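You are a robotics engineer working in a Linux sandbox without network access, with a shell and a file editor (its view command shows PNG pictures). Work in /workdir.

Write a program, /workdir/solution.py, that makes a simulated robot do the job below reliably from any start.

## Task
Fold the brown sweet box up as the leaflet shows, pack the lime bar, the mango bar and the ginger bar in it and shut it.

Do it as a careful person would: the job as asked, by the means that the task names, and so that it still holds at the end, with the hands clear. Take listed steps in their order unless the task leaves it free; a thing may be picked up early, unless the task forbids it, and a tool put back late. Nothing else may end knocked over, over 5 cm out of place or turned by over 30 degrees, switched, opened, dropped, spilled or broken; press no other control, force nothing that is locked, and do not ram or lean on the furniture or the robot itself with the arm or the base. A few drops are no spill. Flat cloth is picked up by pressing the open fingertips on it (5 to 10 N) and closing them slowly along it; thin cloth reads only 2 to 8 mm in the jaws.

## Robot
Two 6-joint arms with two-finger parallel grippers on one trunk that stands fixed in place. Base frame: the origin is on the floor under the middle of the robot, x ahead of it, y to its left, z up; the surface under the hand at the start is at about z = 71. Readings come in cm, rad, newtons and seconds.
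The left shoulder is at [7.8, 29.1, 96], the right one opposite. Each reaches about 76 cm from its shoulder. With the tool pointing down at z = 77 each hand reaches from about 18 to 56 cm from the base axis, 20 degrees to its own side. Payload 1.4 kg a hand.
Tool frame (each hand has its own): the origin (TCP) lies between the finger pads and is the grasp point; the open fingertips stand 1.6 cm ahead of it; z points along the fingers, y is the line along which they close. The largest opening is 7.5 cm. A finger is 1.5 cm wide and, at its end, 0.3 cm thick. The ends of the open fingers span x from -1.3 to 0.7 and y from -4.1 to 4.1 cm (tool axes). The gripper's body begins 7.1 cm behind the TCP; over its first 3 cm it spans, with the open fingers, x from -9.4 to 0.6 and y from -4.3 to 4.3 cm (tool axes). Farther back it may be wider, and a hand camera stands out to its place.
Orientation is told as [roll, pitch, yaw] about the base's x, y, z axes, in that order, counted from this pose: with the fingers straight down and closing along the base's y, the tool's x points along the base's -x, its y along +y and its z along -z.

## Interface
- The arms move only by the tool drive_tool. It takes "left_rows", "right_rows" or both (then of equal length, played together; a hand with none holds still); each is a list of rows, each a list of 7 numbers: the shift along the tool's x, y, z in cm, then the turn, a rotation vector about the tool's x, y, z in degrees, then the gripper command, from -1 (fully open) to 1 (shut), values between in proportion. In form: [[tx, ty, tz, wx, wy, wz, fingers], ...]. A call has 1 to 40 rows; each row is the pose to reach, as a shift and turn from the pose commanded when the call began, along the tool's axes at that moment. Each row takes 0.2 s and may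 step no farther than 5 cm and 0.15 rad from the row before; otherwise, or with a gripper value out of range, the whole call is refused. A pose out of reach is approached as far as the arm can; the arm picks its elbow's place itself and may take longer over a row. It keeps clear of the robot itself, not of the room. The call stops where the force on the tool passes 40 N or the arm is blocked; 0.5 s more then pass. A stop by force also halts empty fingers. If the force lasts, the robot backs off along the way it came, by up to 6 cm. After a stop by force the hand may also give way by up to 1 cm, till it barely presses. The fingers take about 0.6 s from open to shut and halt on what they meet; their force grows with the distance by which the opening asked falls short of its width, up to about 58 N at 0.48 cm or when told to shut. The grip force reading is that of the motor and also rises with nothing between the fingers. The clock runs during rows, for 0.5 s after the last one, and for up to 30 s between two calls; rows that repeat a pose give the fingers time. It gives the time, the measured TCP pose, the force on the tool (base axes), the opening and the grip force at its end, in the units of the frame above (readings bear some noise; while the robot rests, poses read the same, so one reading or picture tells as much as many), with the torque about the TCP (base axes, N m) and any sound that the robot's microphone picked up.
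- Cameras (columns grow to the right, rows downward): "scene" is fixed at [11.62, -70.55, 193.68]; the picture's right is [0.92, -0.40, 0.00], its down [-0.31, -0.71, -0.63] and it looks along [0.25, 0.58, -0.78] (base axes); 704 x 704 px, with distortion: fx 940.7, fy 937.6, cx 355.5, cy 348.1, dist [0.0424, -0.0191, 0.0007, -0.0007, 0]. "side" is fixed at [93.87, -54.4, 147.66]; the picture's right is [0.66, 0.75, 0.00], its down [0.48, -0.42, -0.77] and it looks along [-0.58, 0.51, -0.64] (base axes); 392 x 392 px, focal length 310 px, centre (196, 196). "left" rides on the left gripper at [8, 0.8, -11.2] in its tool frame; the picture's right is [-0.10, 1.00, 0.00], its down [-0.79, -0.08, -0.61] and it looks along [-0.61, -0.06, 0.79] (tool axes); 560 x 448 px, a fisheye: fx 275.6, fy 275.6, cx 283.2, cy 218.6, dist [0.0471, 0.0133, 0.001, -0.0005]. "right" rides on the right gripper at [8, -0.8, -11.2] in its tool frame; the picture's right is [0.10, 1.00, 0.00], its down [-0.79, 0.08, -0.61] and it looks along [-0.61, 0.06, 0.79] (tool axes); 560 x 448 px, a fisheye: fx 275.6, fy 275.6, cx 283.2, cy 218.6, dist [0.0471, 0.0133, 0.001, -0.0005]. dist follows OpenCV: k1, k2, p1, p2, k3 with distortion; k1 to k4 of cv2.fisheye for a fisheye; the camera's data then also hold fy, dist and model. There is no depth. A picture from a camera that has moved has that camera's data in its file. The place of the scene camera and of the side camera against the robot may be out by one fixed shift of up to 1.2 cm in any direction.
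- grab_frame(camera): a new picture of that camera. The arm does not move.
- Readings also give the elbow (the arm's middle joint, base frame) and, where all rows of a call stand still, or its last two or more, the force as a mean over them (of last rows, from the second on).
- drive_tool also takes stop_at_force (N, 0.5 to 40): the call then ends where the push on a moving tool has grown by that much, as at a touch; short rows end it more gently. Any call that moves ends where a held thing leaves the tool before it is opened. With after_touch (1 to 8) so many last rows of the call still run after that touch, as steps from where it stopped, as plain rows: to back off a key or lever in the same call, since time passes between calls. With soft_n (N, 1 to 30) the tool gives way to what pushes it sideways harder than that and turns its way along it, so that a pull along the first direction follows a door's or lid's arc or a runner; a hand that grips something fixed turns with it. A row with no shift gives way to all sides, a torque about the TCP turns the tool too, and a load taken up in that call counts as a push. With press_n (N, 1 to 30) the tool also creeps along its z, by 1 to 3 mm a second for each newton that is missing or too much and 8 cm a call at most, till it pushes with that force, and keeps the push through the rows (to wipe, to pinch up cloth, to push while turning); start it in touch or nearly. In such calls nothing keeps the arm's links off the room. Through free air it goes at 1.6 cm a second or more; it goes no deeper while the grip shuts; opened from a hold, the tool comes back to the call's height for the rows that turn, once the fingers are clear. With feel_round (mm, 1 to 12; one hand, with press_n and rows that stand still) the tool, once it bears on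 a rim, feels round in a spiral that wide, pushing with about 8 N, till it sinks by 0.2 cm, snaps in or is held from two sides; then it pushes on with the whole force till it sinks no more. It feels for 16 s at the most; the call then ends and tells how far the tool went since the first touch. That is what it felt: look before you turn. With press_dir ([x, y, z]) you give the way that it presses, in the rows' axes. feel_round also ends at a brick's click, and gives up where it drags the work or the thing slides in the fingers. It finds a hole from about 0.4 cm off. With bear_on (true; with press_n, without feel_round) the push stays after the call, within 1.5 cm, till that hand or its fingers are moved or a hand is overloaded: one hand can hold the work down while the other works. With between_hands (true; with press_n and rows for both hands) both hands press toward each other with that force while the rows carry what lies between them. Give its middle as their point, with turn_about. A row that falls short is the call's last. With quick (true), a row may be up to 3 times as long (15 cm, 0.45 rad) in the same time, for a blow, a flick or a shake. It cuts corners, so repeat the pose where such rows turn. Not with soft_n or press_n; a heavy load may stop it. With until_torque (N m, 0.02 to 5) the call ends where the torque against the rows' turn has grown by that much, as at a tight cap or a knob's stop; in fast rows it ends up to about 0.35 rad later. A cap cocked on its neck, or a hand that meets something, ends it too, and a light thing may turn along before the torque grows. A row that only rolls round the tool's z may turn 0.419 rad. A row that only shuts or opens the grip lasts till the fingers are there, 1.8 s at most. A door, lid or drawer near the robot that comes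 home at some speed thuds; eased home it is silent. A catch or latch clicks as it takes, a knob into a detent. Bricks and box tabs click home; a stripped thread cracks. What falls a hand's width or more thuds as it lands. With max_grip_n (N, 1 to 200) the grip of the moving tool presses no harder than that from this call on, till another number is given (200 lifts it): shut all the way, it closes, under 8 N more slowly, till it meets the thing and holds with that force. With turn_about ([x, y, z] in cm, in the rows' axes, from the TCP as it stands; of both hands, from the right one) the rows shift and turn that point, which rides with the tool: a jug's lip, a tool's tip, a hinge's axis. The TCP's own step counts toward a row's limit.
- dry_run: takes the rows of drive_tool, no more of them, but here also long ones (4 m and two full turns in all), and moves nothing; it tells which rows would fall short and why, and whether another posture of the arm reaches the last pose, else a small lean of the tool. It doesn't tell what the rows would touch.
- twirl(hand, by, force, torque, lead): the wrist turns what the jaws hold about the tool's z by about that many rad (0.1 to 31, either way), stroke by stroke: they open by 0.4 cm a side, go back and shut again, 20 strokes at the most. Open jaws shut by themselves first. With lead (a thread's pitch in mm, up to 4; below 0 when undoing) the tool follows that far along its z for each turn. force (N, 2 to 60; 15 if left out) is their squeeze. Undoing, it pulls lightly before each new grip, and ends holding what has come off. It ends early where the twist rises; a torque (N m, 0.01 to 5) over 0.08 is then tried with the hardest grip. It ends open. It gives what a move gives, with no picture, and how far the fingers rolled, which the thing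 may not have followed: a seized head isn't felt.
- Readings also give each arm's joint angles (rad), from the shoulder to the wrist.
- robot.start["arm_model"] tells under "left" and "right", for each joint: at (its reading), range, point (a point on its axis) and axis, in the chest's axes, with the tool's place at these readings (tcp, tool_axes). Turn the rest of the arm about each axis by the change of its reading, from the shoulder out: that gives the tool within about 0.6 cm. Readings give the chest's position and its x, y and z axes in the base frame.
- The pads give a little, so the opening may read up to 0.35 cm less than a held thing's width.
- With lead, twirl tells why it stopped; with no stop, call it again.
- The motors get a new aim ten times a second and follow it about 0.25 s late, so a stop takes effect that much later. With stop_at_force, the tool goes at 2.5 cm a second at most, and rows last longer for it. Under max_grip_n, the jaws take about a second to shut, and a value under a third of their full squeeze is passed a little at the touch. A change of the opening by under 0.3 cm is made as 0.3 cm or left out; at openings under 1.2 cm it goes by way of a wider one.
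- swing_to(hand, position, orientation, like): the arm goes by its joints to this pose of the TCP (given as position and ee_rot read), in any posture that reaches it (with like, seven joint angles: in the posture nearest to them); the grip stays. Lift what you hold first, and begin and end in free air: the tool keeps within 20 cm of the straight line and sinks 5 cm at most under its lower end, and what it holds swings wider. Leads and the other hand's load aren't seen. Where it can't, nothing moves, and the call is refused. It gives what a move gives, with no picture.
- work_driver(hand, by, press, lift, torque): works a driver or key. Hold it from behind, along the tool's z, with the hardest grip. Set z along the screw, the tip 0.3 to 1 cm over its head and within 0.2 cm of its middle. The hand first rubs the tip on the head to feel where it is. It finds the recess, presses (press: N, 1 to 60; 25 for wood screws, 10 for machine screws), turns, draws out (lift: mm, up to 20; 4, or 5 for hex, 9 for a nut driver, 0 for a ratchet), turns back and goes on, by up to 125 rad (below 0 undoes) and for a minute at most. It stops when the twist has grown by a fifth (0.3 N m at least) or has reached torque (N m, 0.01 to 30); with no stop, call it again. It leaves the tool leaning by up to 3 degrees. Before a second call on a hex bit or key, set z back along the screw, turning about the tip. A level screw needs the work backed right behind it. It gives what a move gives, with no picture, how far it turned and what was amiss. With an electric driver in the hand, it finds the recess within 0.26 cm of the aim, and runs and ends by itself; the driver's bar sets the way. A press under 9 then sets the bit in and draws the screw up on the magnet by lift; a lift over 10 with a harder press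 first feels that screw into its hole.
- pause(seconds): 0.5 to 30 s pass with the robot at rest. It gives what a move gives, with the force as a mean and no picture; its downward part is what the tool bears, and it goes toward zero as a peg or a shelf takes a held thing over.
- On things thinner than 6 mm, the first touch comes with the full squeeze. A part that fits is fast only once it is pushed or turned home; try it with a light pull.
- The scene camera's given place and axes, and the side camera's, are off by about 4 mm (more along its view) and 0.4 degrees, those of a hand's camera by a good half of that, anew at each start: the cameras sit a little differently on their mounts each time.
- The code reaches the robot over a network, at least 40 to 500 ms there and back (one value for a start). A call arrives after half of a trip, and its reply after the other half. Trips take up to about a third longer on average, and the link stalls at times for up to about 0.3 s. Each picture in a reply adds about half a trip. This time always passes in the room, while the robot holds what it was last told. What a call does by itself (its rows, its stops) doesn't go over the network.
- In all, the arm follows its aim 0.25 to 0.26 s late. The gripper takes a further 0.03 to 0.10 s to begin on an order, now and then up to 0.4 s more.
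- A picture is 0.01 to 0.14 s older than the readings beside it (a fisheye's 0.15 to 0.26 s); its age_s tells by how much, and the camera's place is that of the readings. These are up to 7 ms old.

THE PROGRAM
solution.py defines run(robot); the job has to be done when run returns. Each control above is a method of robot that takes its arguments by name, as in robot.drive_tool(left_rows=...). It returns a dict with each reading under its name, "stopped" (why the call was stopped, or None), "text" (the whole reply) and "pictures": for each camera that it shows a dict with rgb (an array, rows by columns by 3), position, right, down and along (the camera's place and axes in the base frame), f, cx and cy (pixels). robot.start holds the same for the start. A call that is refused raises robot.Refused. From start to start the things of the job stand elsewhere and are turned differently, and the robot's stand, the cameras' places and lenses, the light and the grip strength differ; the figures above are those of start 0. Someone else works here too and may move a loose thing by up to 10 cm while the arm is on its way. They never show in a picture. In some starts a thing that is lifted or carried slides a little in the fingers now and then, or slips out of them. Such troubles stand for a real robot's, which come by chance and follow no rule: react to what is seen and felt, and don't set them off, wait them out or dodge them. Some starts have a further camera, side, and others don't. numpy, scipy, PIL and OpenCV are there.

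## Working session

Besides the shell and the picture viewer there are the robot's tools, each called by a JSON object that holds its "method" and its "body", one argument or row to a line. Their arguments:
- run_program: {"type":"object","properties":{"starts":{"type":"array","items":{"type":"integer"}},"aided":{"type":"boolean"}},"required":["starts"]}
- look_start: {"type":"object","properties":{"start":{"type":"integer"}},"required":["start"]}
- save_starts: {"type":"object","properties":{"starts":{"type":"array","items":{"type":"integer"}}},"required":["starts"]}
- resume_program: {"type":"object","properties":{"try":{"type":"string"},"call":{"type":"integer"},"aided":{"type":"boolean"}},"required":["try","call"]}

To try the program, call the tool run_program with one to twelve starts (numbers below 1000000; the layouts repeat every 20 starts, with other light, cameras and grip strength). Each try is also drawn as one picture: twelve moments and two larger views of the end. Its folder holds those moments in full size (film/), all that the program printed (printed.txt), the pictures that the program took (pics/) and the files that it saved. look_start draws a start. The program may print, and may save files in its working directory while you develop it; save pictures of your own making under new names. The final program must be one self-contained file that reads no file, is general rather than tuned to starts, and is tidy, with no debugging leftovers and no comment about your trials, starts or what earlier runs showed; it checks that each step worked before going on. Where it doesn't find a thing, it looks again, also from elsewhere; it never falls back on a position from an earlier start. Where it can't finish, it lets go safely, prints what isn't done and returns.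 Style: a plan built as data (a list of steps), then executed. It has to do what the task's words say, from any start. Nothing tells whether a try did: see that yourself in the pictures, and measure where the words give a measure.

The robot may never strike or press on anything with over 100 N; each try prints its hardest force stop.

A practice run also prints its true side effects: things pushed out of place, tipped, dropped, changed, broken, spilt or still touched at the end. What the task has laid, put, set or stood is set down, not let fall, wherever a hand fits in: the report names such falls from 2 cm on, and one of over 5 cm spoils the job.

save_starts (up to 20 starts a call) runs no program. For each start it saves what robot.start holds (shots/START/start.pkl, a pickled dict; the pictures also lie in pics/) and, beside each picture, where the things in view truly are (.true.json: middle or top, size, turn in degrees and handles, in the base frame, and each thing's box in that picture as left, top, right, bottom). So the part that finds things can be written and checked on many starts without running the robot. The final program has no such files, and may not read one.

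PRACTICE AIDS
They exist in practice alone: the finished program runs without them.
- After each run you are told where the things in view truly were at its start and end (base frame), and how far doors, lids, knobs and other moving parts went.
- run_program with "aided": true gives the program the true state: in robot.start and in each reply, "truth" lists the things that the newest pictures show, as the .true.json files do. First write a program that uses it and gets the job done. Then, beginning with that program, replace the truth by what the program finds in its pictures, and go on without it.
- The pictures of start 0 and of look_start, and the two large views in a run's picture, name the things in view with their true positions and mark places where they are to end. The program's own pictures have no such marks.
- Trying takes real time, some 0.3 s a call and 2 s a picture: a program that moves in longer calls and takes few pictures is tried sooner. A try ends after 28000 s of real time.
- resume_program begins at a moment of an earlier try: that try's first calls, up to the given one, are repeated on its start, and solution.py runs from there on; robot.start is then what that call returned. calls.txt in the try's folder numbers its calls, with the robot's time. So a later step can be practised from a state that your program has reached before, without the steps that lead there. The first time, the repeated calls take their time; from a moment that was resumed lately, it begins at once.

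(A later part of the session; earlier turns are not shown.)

{"method": "resume_program", "body": {
  "try": "035_start16",
  "call": 152,
  "aided": true
}}

```text
start 16: the program ran to its end; ended at 547 s after 132 calls; force stops 2, the hardest at 40 N; side effects: none; picture: runs/036_start16/film.png
truly, at the start (base frame, cm): brown sweet box middle [46.3, 16.4, 73.1], turned 31.0 degrees; lime bar middle [45.4, -12.5, 74.7], turned -88.0 degrees; brown sweet box inside top [46.2, 16.6, 73.3], turned 31.0 degrees; mango bar middle [53.4, -12.3, 74.7], turned -88.0 degrees; ginger bar middle [61.4, -12.0, 74.7], turned -88.0 degrees; brown sweet box left back ear middle [32.4, 19.2, 73.1], turned to 0.0 degrees (shut 90.0, open 0.0); brown sweet box left side middle [37.2, 11.1, 73.1], turned to 0.0 degrees (shut 90.0, open 0.0); brown sweet box back wall middle [41.4, 24.6, 73.1], turned to -0.0 degrees (shut 90.0, open 0.0); brown sweet box left lid wing middle [28.6, 27.8, 73.1], turned to 0.0 degrees (shut 90.0, open 0.0); wooden tray middle [28.0, -41.5, 74.1], turned 0.0 degrees; brown sweet box left front ear middle [42.2, 2.7, 73.1], turned to -0.0 degrees (shut 90.0, open 0.0); brown sweet box lid middle [36.9, 32.4, 73.1], turned to -0.0 degrees (shut 90.0, open 0.0); brown sweet box front wall middle [51.1, 8.2, 73.1], turned to -0.0 degrees (shut 90.0, open 0.0); brown sweet box wall top middle [52.5, 5.9, 73.1], turned to -0.0 degrees (shut 90.0, open 0.0); brown sweet box right back ear middle [50.5, 29.9, 73.1], turned to 0.0 degrees (shut 90.0, open 0.0); brown sweet box right side middle [55.3, 21.8, 73.1], turned to -0.0 degrees (shut 90.0, open 0.0)
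truly, at the end (base frame, cm): brown sweet box middle [39.9, 18.7, 73.2], turned -8.0 degrees; lime bar middle [45.4, -12.5, 74.7], turned -88.0 degrees; brown sweet box inside top [39.9, 18.9, 73.3], turned -8.0 degrees; mango bar middle [53.4, -12.3, 74.7], turned -88.0 degrees; ginger bar middle [61.4, -12.0, 74.7], turned -88.0 degrees; brown sweet box right side middle [50.3, 17.3, 73.2], turned to 0.0 degrees (shut 90.0, open 0.0); brown sweet box right back ear middle [51.6, 26.7, 73.2], turned to 0.3 degrees (shut 90.0, open 0.0); brown sweet box right front ear middle [49.0, 7.6, 73.2], turned to 0.3 degrees (shut 90.0, open 0.0); brown sweet box front wall middle [38.6, 9.3, 73.2], turned to 0.0 degrees (shut 90.0, open 0.0); brown sweet box back wall middle [41.2, 28.2, 73.2], turned to 0.0 degrees (shut 90.0, open 0.0); brown sweet box wall top middle [38.2, 6.6, 73.2], turned to -0.0 degrees (shut 90.0, open 0.0); brown sweet box left side middle [31.5, 19.9, 75.5], turned to 80.8 degrees (shut 90.0, open 0.0); brown sweet box inner wall middle [37.9, 4.0, 73.2], turned to -0.0 degrees (shut 90.0, open 0.0); brown sweet box left back ear middle [32.8, 29.3, 75.5], turned to -0.3 degrees (shut 90.0, open 0.0); brown sweet box left front ear middle [30.1, 10.3, 75.5], turned to -0.2 degrees (shut 90.0, open 0.0); brown sweet box right lid wing middle [51.9, 36.1, 73.2], turned to 0.3 degrees (shut 90.0, open 0.0)
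truly, parts that move: brown sweet box left back ear turns from 90 (shut) to 0 (open) degrees: 0 at the start, -7.1 to 0 on the way, -0.3 at the end; brown sweet box left side turns from 90 (shut) to 0 (open) degrees: 0 at the start, 0 to 137.9 on the way, 80.8 at the end; brown sweet box back wall turns from 90 (shut) to 0 (open) degrees: -0 at the start, -0.3 to 0.6 on the way, 0 at the end; brown sweet box left lid wing turns from 90 (shut) to 0 (open) degrees: 0 at the start, 0 to 0 on the way, -0 at the end; brown sweet box left front ear turns from 90 (shut) to 0 (open) degrees: -0 at the start, -7.1 to -0 on the way, -0.2 at the end; brown sweet box lid turns from 90 (shut) to 0 (open) degrees: -0 at the start, -0.1 to 0.1 on the way, -0 at the end; brown sweet box front wall turns from 90 (shut) to 0 (open) degrees: -0 at the start, -0 to 0.5 on the way, 0 at the end; brown sweet box wall top turns from 90 (shut) to 0 (open) degrees: -0 at the start, -0.1 to -0 on the way, -0 at the end
real s 357 cpu 6
```

```bash
cd /workdir; cut -c1-125 runs/036*/out.txt
```

```text
resumed far 152 mismatch 0.02
== far @153 t=272.2
  #155 l 0.89/93 box 42.1 18.3 -7 err(1.4 -0.1 0.2 -0 t0) ls 81/81
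   #159  tilt -3.0 in(-0.95 -0.03) out(4.64 -0.33) gap 5.60 F 3.8 flap 1.4
   #161 26.5 tilt 24.8 in(-0.53 -0.04) out(3.55 1.85) gap 4.50 F 0.1 flap 0.9
  #167 l 0.88/92 box 41.8 18.2 -7 err(1.4 -0.2 0.2 -0 t0)
   #171  tilt -3.2 in(-1.12 -0.03) out(4.57 -0.35) gap 5.70 F 5.4 flap 0.8
   #173 26.6 tilt 24.7 in(-0.72 -0.06) out(3.46 1.86) gap 4.60 F 0.2 flap 0.3
  #179 l 0.89/90 box 41.5 18.3 -8 err(1.4 -0.1 0.2 0 t0)
   #183  tilt -3.5 in(-0.92 -0.00) out(4.67 -0.35) gap 5.60 F 0.6 flap 0.3
   #185 26.5 tilt 24.7 in(-0.62 -0.06) out(3.47 1.82) gap 4.50 F 0.0 flap 1.2
  #191 l 0.89/89 box 41.1 18.3 -8 err(1.5 -0.1 0.2 0 t0)
   #195  tilt -3.3 in(-0.97 -0.04) out(4.62 -0.36) gap 5.60 F 4.5 flap 1.1
   #197 26.5 tilt 24.2 in(-0.82 -0.05) out(3.31 1.81) gap 4.53 F 0.0 flap 1.0
  #203 l 0.89/88 box 40.5 18.3 -8 err(1.4 -0.2 0.2 -0 t0)
   #207  tilt -3.3 in(-0.93 -0.01) out(4.68 -0.33) gap 5.62 F 0.1 flap 0.9
   #209 26.6 tilt 24.2 in(-0.78 -0.03) out(3.37 1.84) gap 4.55 F 0.0 flap 1.0
  #215 l 0.90/87 box 39.9 18.3 -8 err(1.4 -0.2 0.2 -0 t0)
   #219  tilt -3.2 in(-1.12 -0.02) out(4.57 -0.34) gap 5.70 F 1.3 flap 1.0
   #221 26.6 tilt 24.7 in(-0.61 -0.05) out(3.57 1.87) gap 4.60 F 0.0 flap 0.0
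  #227 l 0.89/90 box 39.6 18.3 -8 err(1.4 -0.2 0.2 -0 t0)
   #231  tilt -3.2 in(-1.03 0.00) out(4.61 -0.31) gap 5.65 F 2.0 flap 0.1
   #233 26.5 tilt 24.2 in(-0.85 -0.04) out(3.30 1.82) gap 4.55 F 0.0 flap 0.9
  #239 l 0.91/85 box 38.9 18.4 -9 err(1.5 -0.2 0.2 0 t0) ls 78/81
   #243  tilt -3.2 in(-1.07 -0.02) out(4.54 -0.34) gap 5.62 F 0.9 flap 0.9
   #245 26.6 tilt 24.6 in(-0.68 -0.03) out(3.44 1.86) gap 4.53 F 0.0 flap 0.8
  #251 l 0.93/163 box 38.5 18.4 -9 err(1.5 -0.3 0.2 -0 t0)
  #260 l 0.90/173 box 42.2 18.3 -7 err(1.5 -0.3 0.2 1 t0)
  #262 l 0.86/79 box 42.2 18.4 -8 err(1.5 -0.2 0.2 0 t0)
   #266  tilt -3.2 in(-0.96 -0.02) out(4.65 -0.34) gap 5.62 F 5.4 flap 0.8
   #268 26.5 tilt 24.5 in(-0.65 -0.04) out(3.47 1.84) gap 4.53 F 0.0 flap 1.2
  #274 l 0.91/88 box 41.8 18.5 -8 err(1.5 -0.2 0.2 0 t0)
   #278  tilt -3.1 in(-1.04 -0.04) out(4.53 -0.35) gap 5.58 F 1.6 flap 1.5
   #280 26.7 tilt 24.3 in(-0.76 -0.06) out(3.34 1.79) gap 4.50 F 0.0 flap 0.0
Traceback (most recent call last):
  File "solution.py", line 1273, in run
    try: main(rig)
         ~~~~^^^^^
  File "solution.py", line 1304, in main
    f(rig,*a)
    ~^^^^^^^^
  File "solution.py", line 1050, in fold_flap
    raise Failed(f'the {panel} does not stay folded')
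<run_path>.Failed: the right side does not stay folded
```

```bash
cd /workdir && wc -l src/*.py dev/*.py
```

```text
    70 src/a_geo.py
   161 src/b_arm.py
   117 src/c_box.py
   220 src/d_fit.py
   125 src/e_world.py
   173 src/f_rig.py
   326 src/g_fold.py
    15 dev/e1.py
    18 dev/e10.py
    28 dev/e11.py
    29 dev/e12.py
    26 dev/e2.py
    14 dev/e3.py
    16 dev/e4.py
    22 dev/e5.py
    25 dev/e6.py
    24 dev/e7.py
    27 dev/e8.py
    13 dev/e9.py
    23 dev/ev.py
    11 dev/guard.py
    90 dev/harness.py
    34 dev/kin.py
     4 dev/lg.py
    30 dev/lib.py
    14 dev/mk.py
     8 dev/mock.py
     1 dev/model.py
    11 dev/pics.py
    20 dev/sheet.py
    19 dev/t1.py
    22 dev/t2.py
    27 dev/t3.py
    14 dev/t4.py
    31 dev/util.py
    56 dev/vis0.py
    18 dev/x1.py
    21 dev/x2.py
    30 dev/x3.py
    11 dev/x4.py
     1 dev/x5.py
    74 dev/xcal.py
    64 dev/xlib.py
  2083 total
```

```bash
cd /workdir && cat src/g_fold.py
```

```text
# ---------------------------------------------------------------- folding a flap with one hand

def springs_to(fold):
    """The angle at which a crease comes to rest after it was held at this one."""
    return max(0.0, 0.63 * fold - 7)


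def fold_for(rest):
    return (rest + 7) / 0.63


class Pliers:
    """One fingertip pins the panel that lies on the table while the other finger folds its flap up and over.

    Points are (u, z) across the crease: u runs from the crease out along the flat flap.
    """

    LEVEL = -2.2
    STEEP = 30

    def __init__(self, world, panel, length, start, along, flip, wide):
        i = BLANK.index[panel]
        self.out = world.axes @ BLANK.out[i]
        self.origin = world.at(*(BLANK.pivot[i] + along * BLANK.axis[i]))
        self.length, self.flip, self.start, self.wide = length, flip, max(0.0, start), wide
        self.edge = self.face(self.start, 1)[-1, 0]
        back = length + 0.5 if wide else 3.0 if start < self.STEEP else np.interp(start, (35, 55), (1.8, 0.8))
        self.pin = np.array([-min(OPEN - 0.6 - self.edge, back), HALF_CARD])

    def face(self, angle, side):
        """Points on the flap's outer (1) or inner (-1) face."""
        radius = np.linspace(0, self.length, 60)[:, None]
        return radius * (cos(angle), sin(angle)) + side * HALF_CARD * np.array([sin(angle), -cos(angle)])

    def way(self, tilt, gap, press=0.0, inward=0.0, lift=0.0, slide=0.0, squeeze=0.0):
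        closing = cos(tilt) * self.out + sin(tilt) * EZ
        pin = self.origin + (self.pin[0] + slide) * self.out + (self.pin[1] + lift + 0.15 * abs(sin(tilt))) * EZ
        R = frame(sin(tilt) * self.out - cos(tilt) * EZ, self.flip * closing)
        return Way(pin + (0.15 + gap / 2) * closing, R, max(0.0, gap - squeeze), -press * (EZ + inward * self.out), pin)

    def follow(self, arm):
        """Takes the pin to be where it has got to. Gives the tool's tilt."""
        tip, R = arm.pose()
        closing = self.flip * R[:, 1]
        shift = tip - (0.15 + arm.opening / 2) * closing - self.origin
        self.pin[0] = shift @ self.out
        self.origin = self.origin + (shift - self.pin[0] * self.out) * (1, 1, 0)
        return np.degrees(np.arcsin(closing[2]))

    @property
    def first_tilt(self):
        return self.LEVEL - 3 * (self.start < 20)

    def down(self):
        gap = min(self.edge - self.pin[0] + 0.9, OPEN)
        over = self.length * sin(min(self.start + 10, 90)) + 1.5
        ways = [self.way(self.LEVEL, gap, lift=lift) for lift in (over, 0.8, -0.3)]
        return ways + [self.way(self.LEVEL, gap, 12), self.way(self.first_tilt, gap, 23 if self.start < 40 else 17, 0.1)]

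    def grip(self):
        """Takes a low flap by its edge."""
        return [self.way(self.first_tilt, self.edge - self.pin[0] - 0.15, 23, 0.3, squeeze=1.2)]

    def roll(self, gap, most_tilt):
        """The flap's edge sticks to the pad and rises as the tool rolls. The pin is kept sliding, for the most grip."""
        above, ways = heading(self.face(self.start, 1)[-1] - self.pin) - self.LEVEL, []
        room = gap + 0.15 - self.edge - 0.45
        for tilt in np.linspace(self.first_tilt, most_tilt, int(most_tilt / 1.2) + 4):
            share = max(0, tilt - self.LEVEL) / (most_tilt - self.LEVEL)
            slide = room * share ** (1.5 if self.start < 8 else 1.2)
            back, slope = room + 0.45 - slide, max(tilt, self.LEVEL) + above
            angle = slope + np.degrees(np.arcsin(back / self.length * sin(slope)))
            edge = self.face(angle, 1)[-1] + (back, -HALF_CARD)
            width = edge @ (cos(slope - above), sin(slope - above)) - 0.15
            ways.append(self.way(tilt, width, np.interp(tilt, (12, 30), (23, 18)), 0.3, slide=slide, squeeze=0.3))
        return angle, ways

    def pinch(self):
        """The closing pad drives a steep flap upright; then the pin slides up to it."""
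        ways = [self.way(self.LEVEL, gap, 20, 0.3, squeeze=0.6) for gap in np.linspace(self.edge, 0.8, 8) - self.pin[0]]
        return ways + [self.way(self.LEVEL, 0.3, 7, slide=-0.35 - self.pin[0], squeeze=1)]

    def twist(self, most_tilt):
        return [self.way(tilt, 0.3, 8, squeeze=1) for tilt in np.linspace(0, most_tilt, 12)]

    def overfold(self, start, goal, most_tilt):
        """Presses an upright flap down toward the pin."""
        ways = []
        for angle in np.linspace(start, goal, int(abs(goal - start) / 3) + 2):
            outer, inner = self.face(angle, 1) - self.pin, self.face(angle, -1) - self.pin
            tilt = max(self.LEVEL, min(1.2 * (angle - max(self.start, 60)), heading(outer[34]), most_tilt))
            closing, up = (cos(tilt), sin(tilt)), (-sin(tilt), cos(tilt))
            if ways and (inner @ closing).min() < 0.25:
                break
            gap = (outer[outer @ up > -0.1] @ closing).max(initial=0) - 0.15
            ways.append(self.way(tilt, gap, np.interp(angle, (70, 110), (17, 21)), 0.25))
        return ways

    def release(self, arm):
        tilt = self.follow(arm)
        if self.wide:
            return [self.way(tilt, arm.opening + 0.6, 18), self.way(tilt / 2, OPEN, 14), self.way(0, OPEN, 10)]
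        return [self.way(tilt, min(self.length + 1.6, OPEN), 10)]


def plan_pliers(rig, panel, length, start, goal, places):
    """The pliers for the most effective stroke that the left arm can reach, and their greatest tilt."""
    def best(tilts, wide):
        options = []
        for tilt in tilts:
            for along in places:
                for flip in (1, -1):
                    pliers = Pliers(rig.world, panel, length, start, along, flip, wide)
                    checks = [pliers.way(-2, 7, 23), pliers.way(tilt, 3, 16)]
                    options.append((checks, 0.012 * tilt - 0.01 * abs(along), (pliers, tilt)))
        return rig.choose('left', options, 'the ' + panel)

    if start < Pliers.STEEP:
        return best((33, 29, 25, 20)[0 if start > 8 else 2:], False)
    pliers, tilt = best((62, 56, 51, 46, 41, 37, 33, 29, 25, 20), False)
    return best((31, 27, 24, 20), True) if start > 50 and tilt < 45 and 86 + tilt < goal - 3 else (pliers, tilt)


def stroke(rig, pliers, goal, most_tilt, panel):
    """Folds a flap as far toward the goal as one stroke can, holds it and lets it go. Gives about how far that was."""
    arm, down = rig.arms['left'], pliers.down()
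    rig.move('left', down[:2], max_grip_n=13 if pliers.start < pliers.STEEP else 35)
    going, reached = rig.move('left', down[2:], speed=0.8), pliers.start
    if going and pliers.wide:
        going, reached = rig.move('left', pliers.overfold(pliers.start, goal - 12, most_tilt), spin=0.055), goal
        for angle in (goal - 5, goal):
            tell(rig, 'left', panel)  # DEV
            pliers.follow(arm)
            going = going and rig.move('left', pliers.overfold(angle, angle, most_tilt)[:1], spin=0.055, rest=3)
    elif going and pliers.start < pliers.STEEP:
        going = rig.move('left', pliers.grip(), speed=1.0, rest=5)
        tell(rig, 'left', panel)  # DEV
        pliers.follow(arm)
        reached, ways = pliers.roll(arm.opening, np.clip(goal - pliers.start - 5, 5, most_tilt))
        going = going and rig.move('left', ways, spin=0.055, max_grip_n=35)
    elif going:
        going = rig.move('left', pliers.pinch(), speed=1.0, rest=4)
        tell(rig, 'left', panel)  # DEV
        pliers.follow(arm)
        reached = np.clip(goal, 86, 86 + most_tilt)
        going = going and rig.move('left', pliers.twist(reached - 86), spin=0.07)
    if going:
        tell(rig, 'left', panel, reached)  # DEV
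        rig.wait(4)
    rig.move('left', pliers.release(arm) if going else [rig.here('left').moved(gap=OPEN)], speed=1.5)
    rig.lift_off('left', pliers.length + 1.5)
    return reached


def fold_flap(rig, panel, rest, most, places=(0, -2.5, 2.5)):
    """Folds a flap, stroke by stroke and by `most` at the most, till it stays at the angle `rest`."""
    world, goal, more = rig.world, min(fold_for(rest + 2), most), 0
    i = BLANK.index[panel]
    flaps = ['wall top', 'inner wall'] if panel == 'wall top' else [panel]
    length = np.quantile((BLANK.outline[BLANK.index[flaps[-1]]] - BLANK.pivot[i]) @ BLANK.out[i], 1 if len(flaps) == 1 else 0.5)

    def angle():
        return heading(np.array([world.axes @ BLANK.out[i], EZ]) @ world.spot(flaps[-1], 1)[1])

    def plan():
        return plan_pliers(rig, panel, length, angle(), goal + more, places)

    reached = 0
    for _ in range(10):
        if np.linalg.norm(world.origin[:2] - WORK_PLACE[:2]) > 3:
            drag_blank(rig)
        rig.approach('left', lambda: plan()[0].down())
        if angle() >= rest - 2:
            return
        if reached >= goal - 1:
            more += np.clip(goal - fold_for(angle()), 0, 8)
        pliers, most_tilt = plan()
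        reached = stroke(rig, pliers, goal + more, most_tilt, panel)
        world.stir()
        for flap in flaps:
            world.expect(flap, springs_to(reached) / len(flaps), 20 / len(flaps))
    raise Failed(f'the {panel} does not stay folded')


# ---------------------------------------------------------------- sliding the box

WORK_PLACE = 42.5, 18.5, -8


def drag_blank(rig):
    """Presses the shut fingers on the base and drags the blank to where the hands reach it well."""
    world, arm = rig.world, rig.arms['left']

    def plan():
        point = world.at(-2, 0, HALF_CARD)
        way = Way(point, leaning(heading(point - arm.points[0]), 0, 0), 0)
        return [way.moved(8 * EZ), way.moved(EZ), way.moved(-0.3 * EZ), way.moved(force=-10 * EZ)]

    for _ in range(5):
        ways = rig.approach('left', plan)
        shift = np.r_[WORK_PLACE[:2] - world.origin[:2], 0]
        if np.linalg.norm(shift) < 1.3:
            return
        rig.move('left', ways[1:2], max_grip_n=10)
        rig.move('left', ways[2:], speed=0.8)
        before, pull = arm.pose()[0], 2.0
        for _ in range(4):
            rig.move('left', [ways[-1].moved(shift, force=pull * unit(shift) - 10 * EZ)], speed=0.7)
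            short = (before + shift - arm.pose()[0]) @ unit(shift)
            if short < 0.4:
                break
            pull += min(1.5 * short, 2)
        world.x[:2] += (arm.pose()[0] - before)[:2]
        rig.lift_off('left')
        world.stir(1.2, 3)
    raise Failed('the blank does not come along')


def slide_box(rig):
    """Takes the box by its near side and slides it to where both hands reach it."""
    world, (x, y, yaw) = rig.world, WORK_PLACE

    def plan():
        options = []
        point, out, normal = world.spot('left side', 1.8)
        for flip in (1, -1):
            grasp = Way(point, frame(-out, flip * normal), 0)
            carry = []
            for s in np.linspace(0, 1, 6):
                Q = turn(EZ, s * (yaw - world.yaw))
                middle = world.origin + s * np.array([x - world.origin[0], y - world.origin[1], 0])
                carry.append(Way(middle + Q @ (point - world.origin) + 0.25 * EZ, Q @ grasp.R, 0))
            options.append(([grasp, carry[-1]], 0, [grasp.moved(5 * out, 3.5), grasp.moved(gap=3.5), grasp] + carry))
        return rig.choose('left', options, 'the near side')

    for _ in range(4):
        ways = rig.approach('left', plan)
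        if np.hypot(x - world.origin[0], y - world.origin[1]) < 1.2 and abs(yaw - world.yaw) < 4:
            return
        rig.move('left', ways[:2], speed=1.5, max_grip_n=18)
        rig.move('left', ways[2:3], rest=7)
        rig.move('left', ways[3:] + [ways[-1].moved(-0.25 * EZ)], speed=1.0, spin=0.06)
        rig.move('left', [ways[-1].moved(-0.25 * EZ, 3.5)], rest=3)
        rig.move('left', [ways[-1].moved(-5 * ways[-1].R[:, 2], 3.5)], speed=1.5)
        world.x[[0, 1, 3]] = x, y, np.radians(yaw)
        world.stir(1, 4)
    raise Failed('the box does not come along')


# ---------------------------------------------------------------- pushing with one hand while the other holds

FINGERS = np.array([(x, y, -h) for h in np.arange(0, 8.1, 0.5) for x in (0.6, -0.8 - h) for y in (-0.3 - 0.23 * h, 0.3 + 0.23 * h)])


def hold_down(rig, hand, x, y, azimuths, tilts, force=16):
    """Presses the shut fingers on a place of the flat card, and leaves them there."""
    world = rig.world

    def plan():
        point = world.at(x, y, HALF_CARD + 0.2)
        toward = heading(point - rig.arms[hand].points[0])
        options = []
        for azimuth in azimuths:
            for tilt in tilts:
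                for roll in (90, -90):
                    way = Way(point, leaning(toward + azimuth, tilt, roll), 0)
                    ways = [way.moved(5 * EZ), way.moved(EZ), way.moved(-0.3 * EZ), way.moved(force=-force * EZ)]
                    options.append((ways[::3], -0.002 * abs(azimuth - azimuths[0]) - 0.004 * abs(tilt - tilts[0]), ways))
        return rig.choose(hand, options, 'the box')

    ways = rig.approach(hand, plan)
    rig.move(hand, ways[:2], max_grip_n=10)
    if not rig.move(hand, ways[2:], speed=0.8):
        raise Failed(f'the {hand} hand cannot hold the box down')


def plan_ear(rig, ear, goal):
    """Ways that bring the left hand's shut fingers down behind an ear, push it round and let it go."""
    world, start = rig.world, rig.world.angle(ear)
    radius, top = (4.3 if 'front' in ear else 3.7), world.origin[2] + 4.6
    toward = heading(world.spot(ear, 0)[0] - rig.arms['left'].points[0])

    def pushing(R, angle, force=0.0):
        point, _, normal = world.spot(ear, radius, changed={ear: angle})
        tip = np.r_[point[:2], world.origin[2] + 1.3]
        fingers = tip + FINGERS @ R.T
        height = top + 6 * sin(angle) * cos(world.angle(ear.split()[0] + ' side')) * (angle > 0)
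        reach = ((fingers[fingers[:, 2] < height] - point) @ normal).max() + HALF_CARD
        flat = unit(normal * (1, 1, 0))
        return Way(tip - reach * flat / (flat @ normal), R, 0, force * flat, point), reach

    options = []
    for tilt in (0, 12, 22):
        for roll in range(-105, 106, 15):
            R = leaning(toward, tilt, roll)
            ways, reaches = zip(*(pushing(R, angle) for angle in np.linspace(start - 14, goal, 5)))
            options.append((ways, -0.03 * reaches[-1] - 0.03 * np.mean(reaches) - 0.002 * tilt, R))
    R = rig.choose('left', options, 'the ' + ear)
    first = pushing(R, start - 14)[0]
    push = [pushing(R, angle, np.interp(angle, (start, goal), (0.5, 2)))[0] for angle in np.arange(goal, start - 10, -10)[::-1]]
    back = [pushing(R, angle)[0] for angle in np.linspace(goal - 10, springs_to(goal) - 22, 6)]
    return [first.moved(6 * EZ), first], push, back + [back[-1].moved(6 * EZ)]


def fold_ear(rig, ear, rest=88):
    world, goal = rig.world, fold_for(rest + 1)
    for _ in range(5):
        rig.approach('left', lambda: plan_ear(rig, ear, goal)[0])
        if world.angle(ear) >= rest - 4:
            return
        down, push, back = plan_ear(rig, ear, goal)
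        rig.move('left', down, speed=1.5)
        rig.move('left', push, speed=1.0)
        where(rig, 'left', 'ear')  # DEV
        peek(rig, 'left')  # DEV
        last = rig.insist('left', push[-1], unit(push[-1].force), 7)
        print('     force', last.force)  # DEV
        peek(rig, 'left')  # DEV
        rig.wait(4)
        rig.move('left', back, speed=1.2)
        world.stir()
        world.expect(ear, springs_to(goal), 20)
        goal = min(goal + 6, 168)
    raise Failed(f'the {ear} does not stay folded')
```

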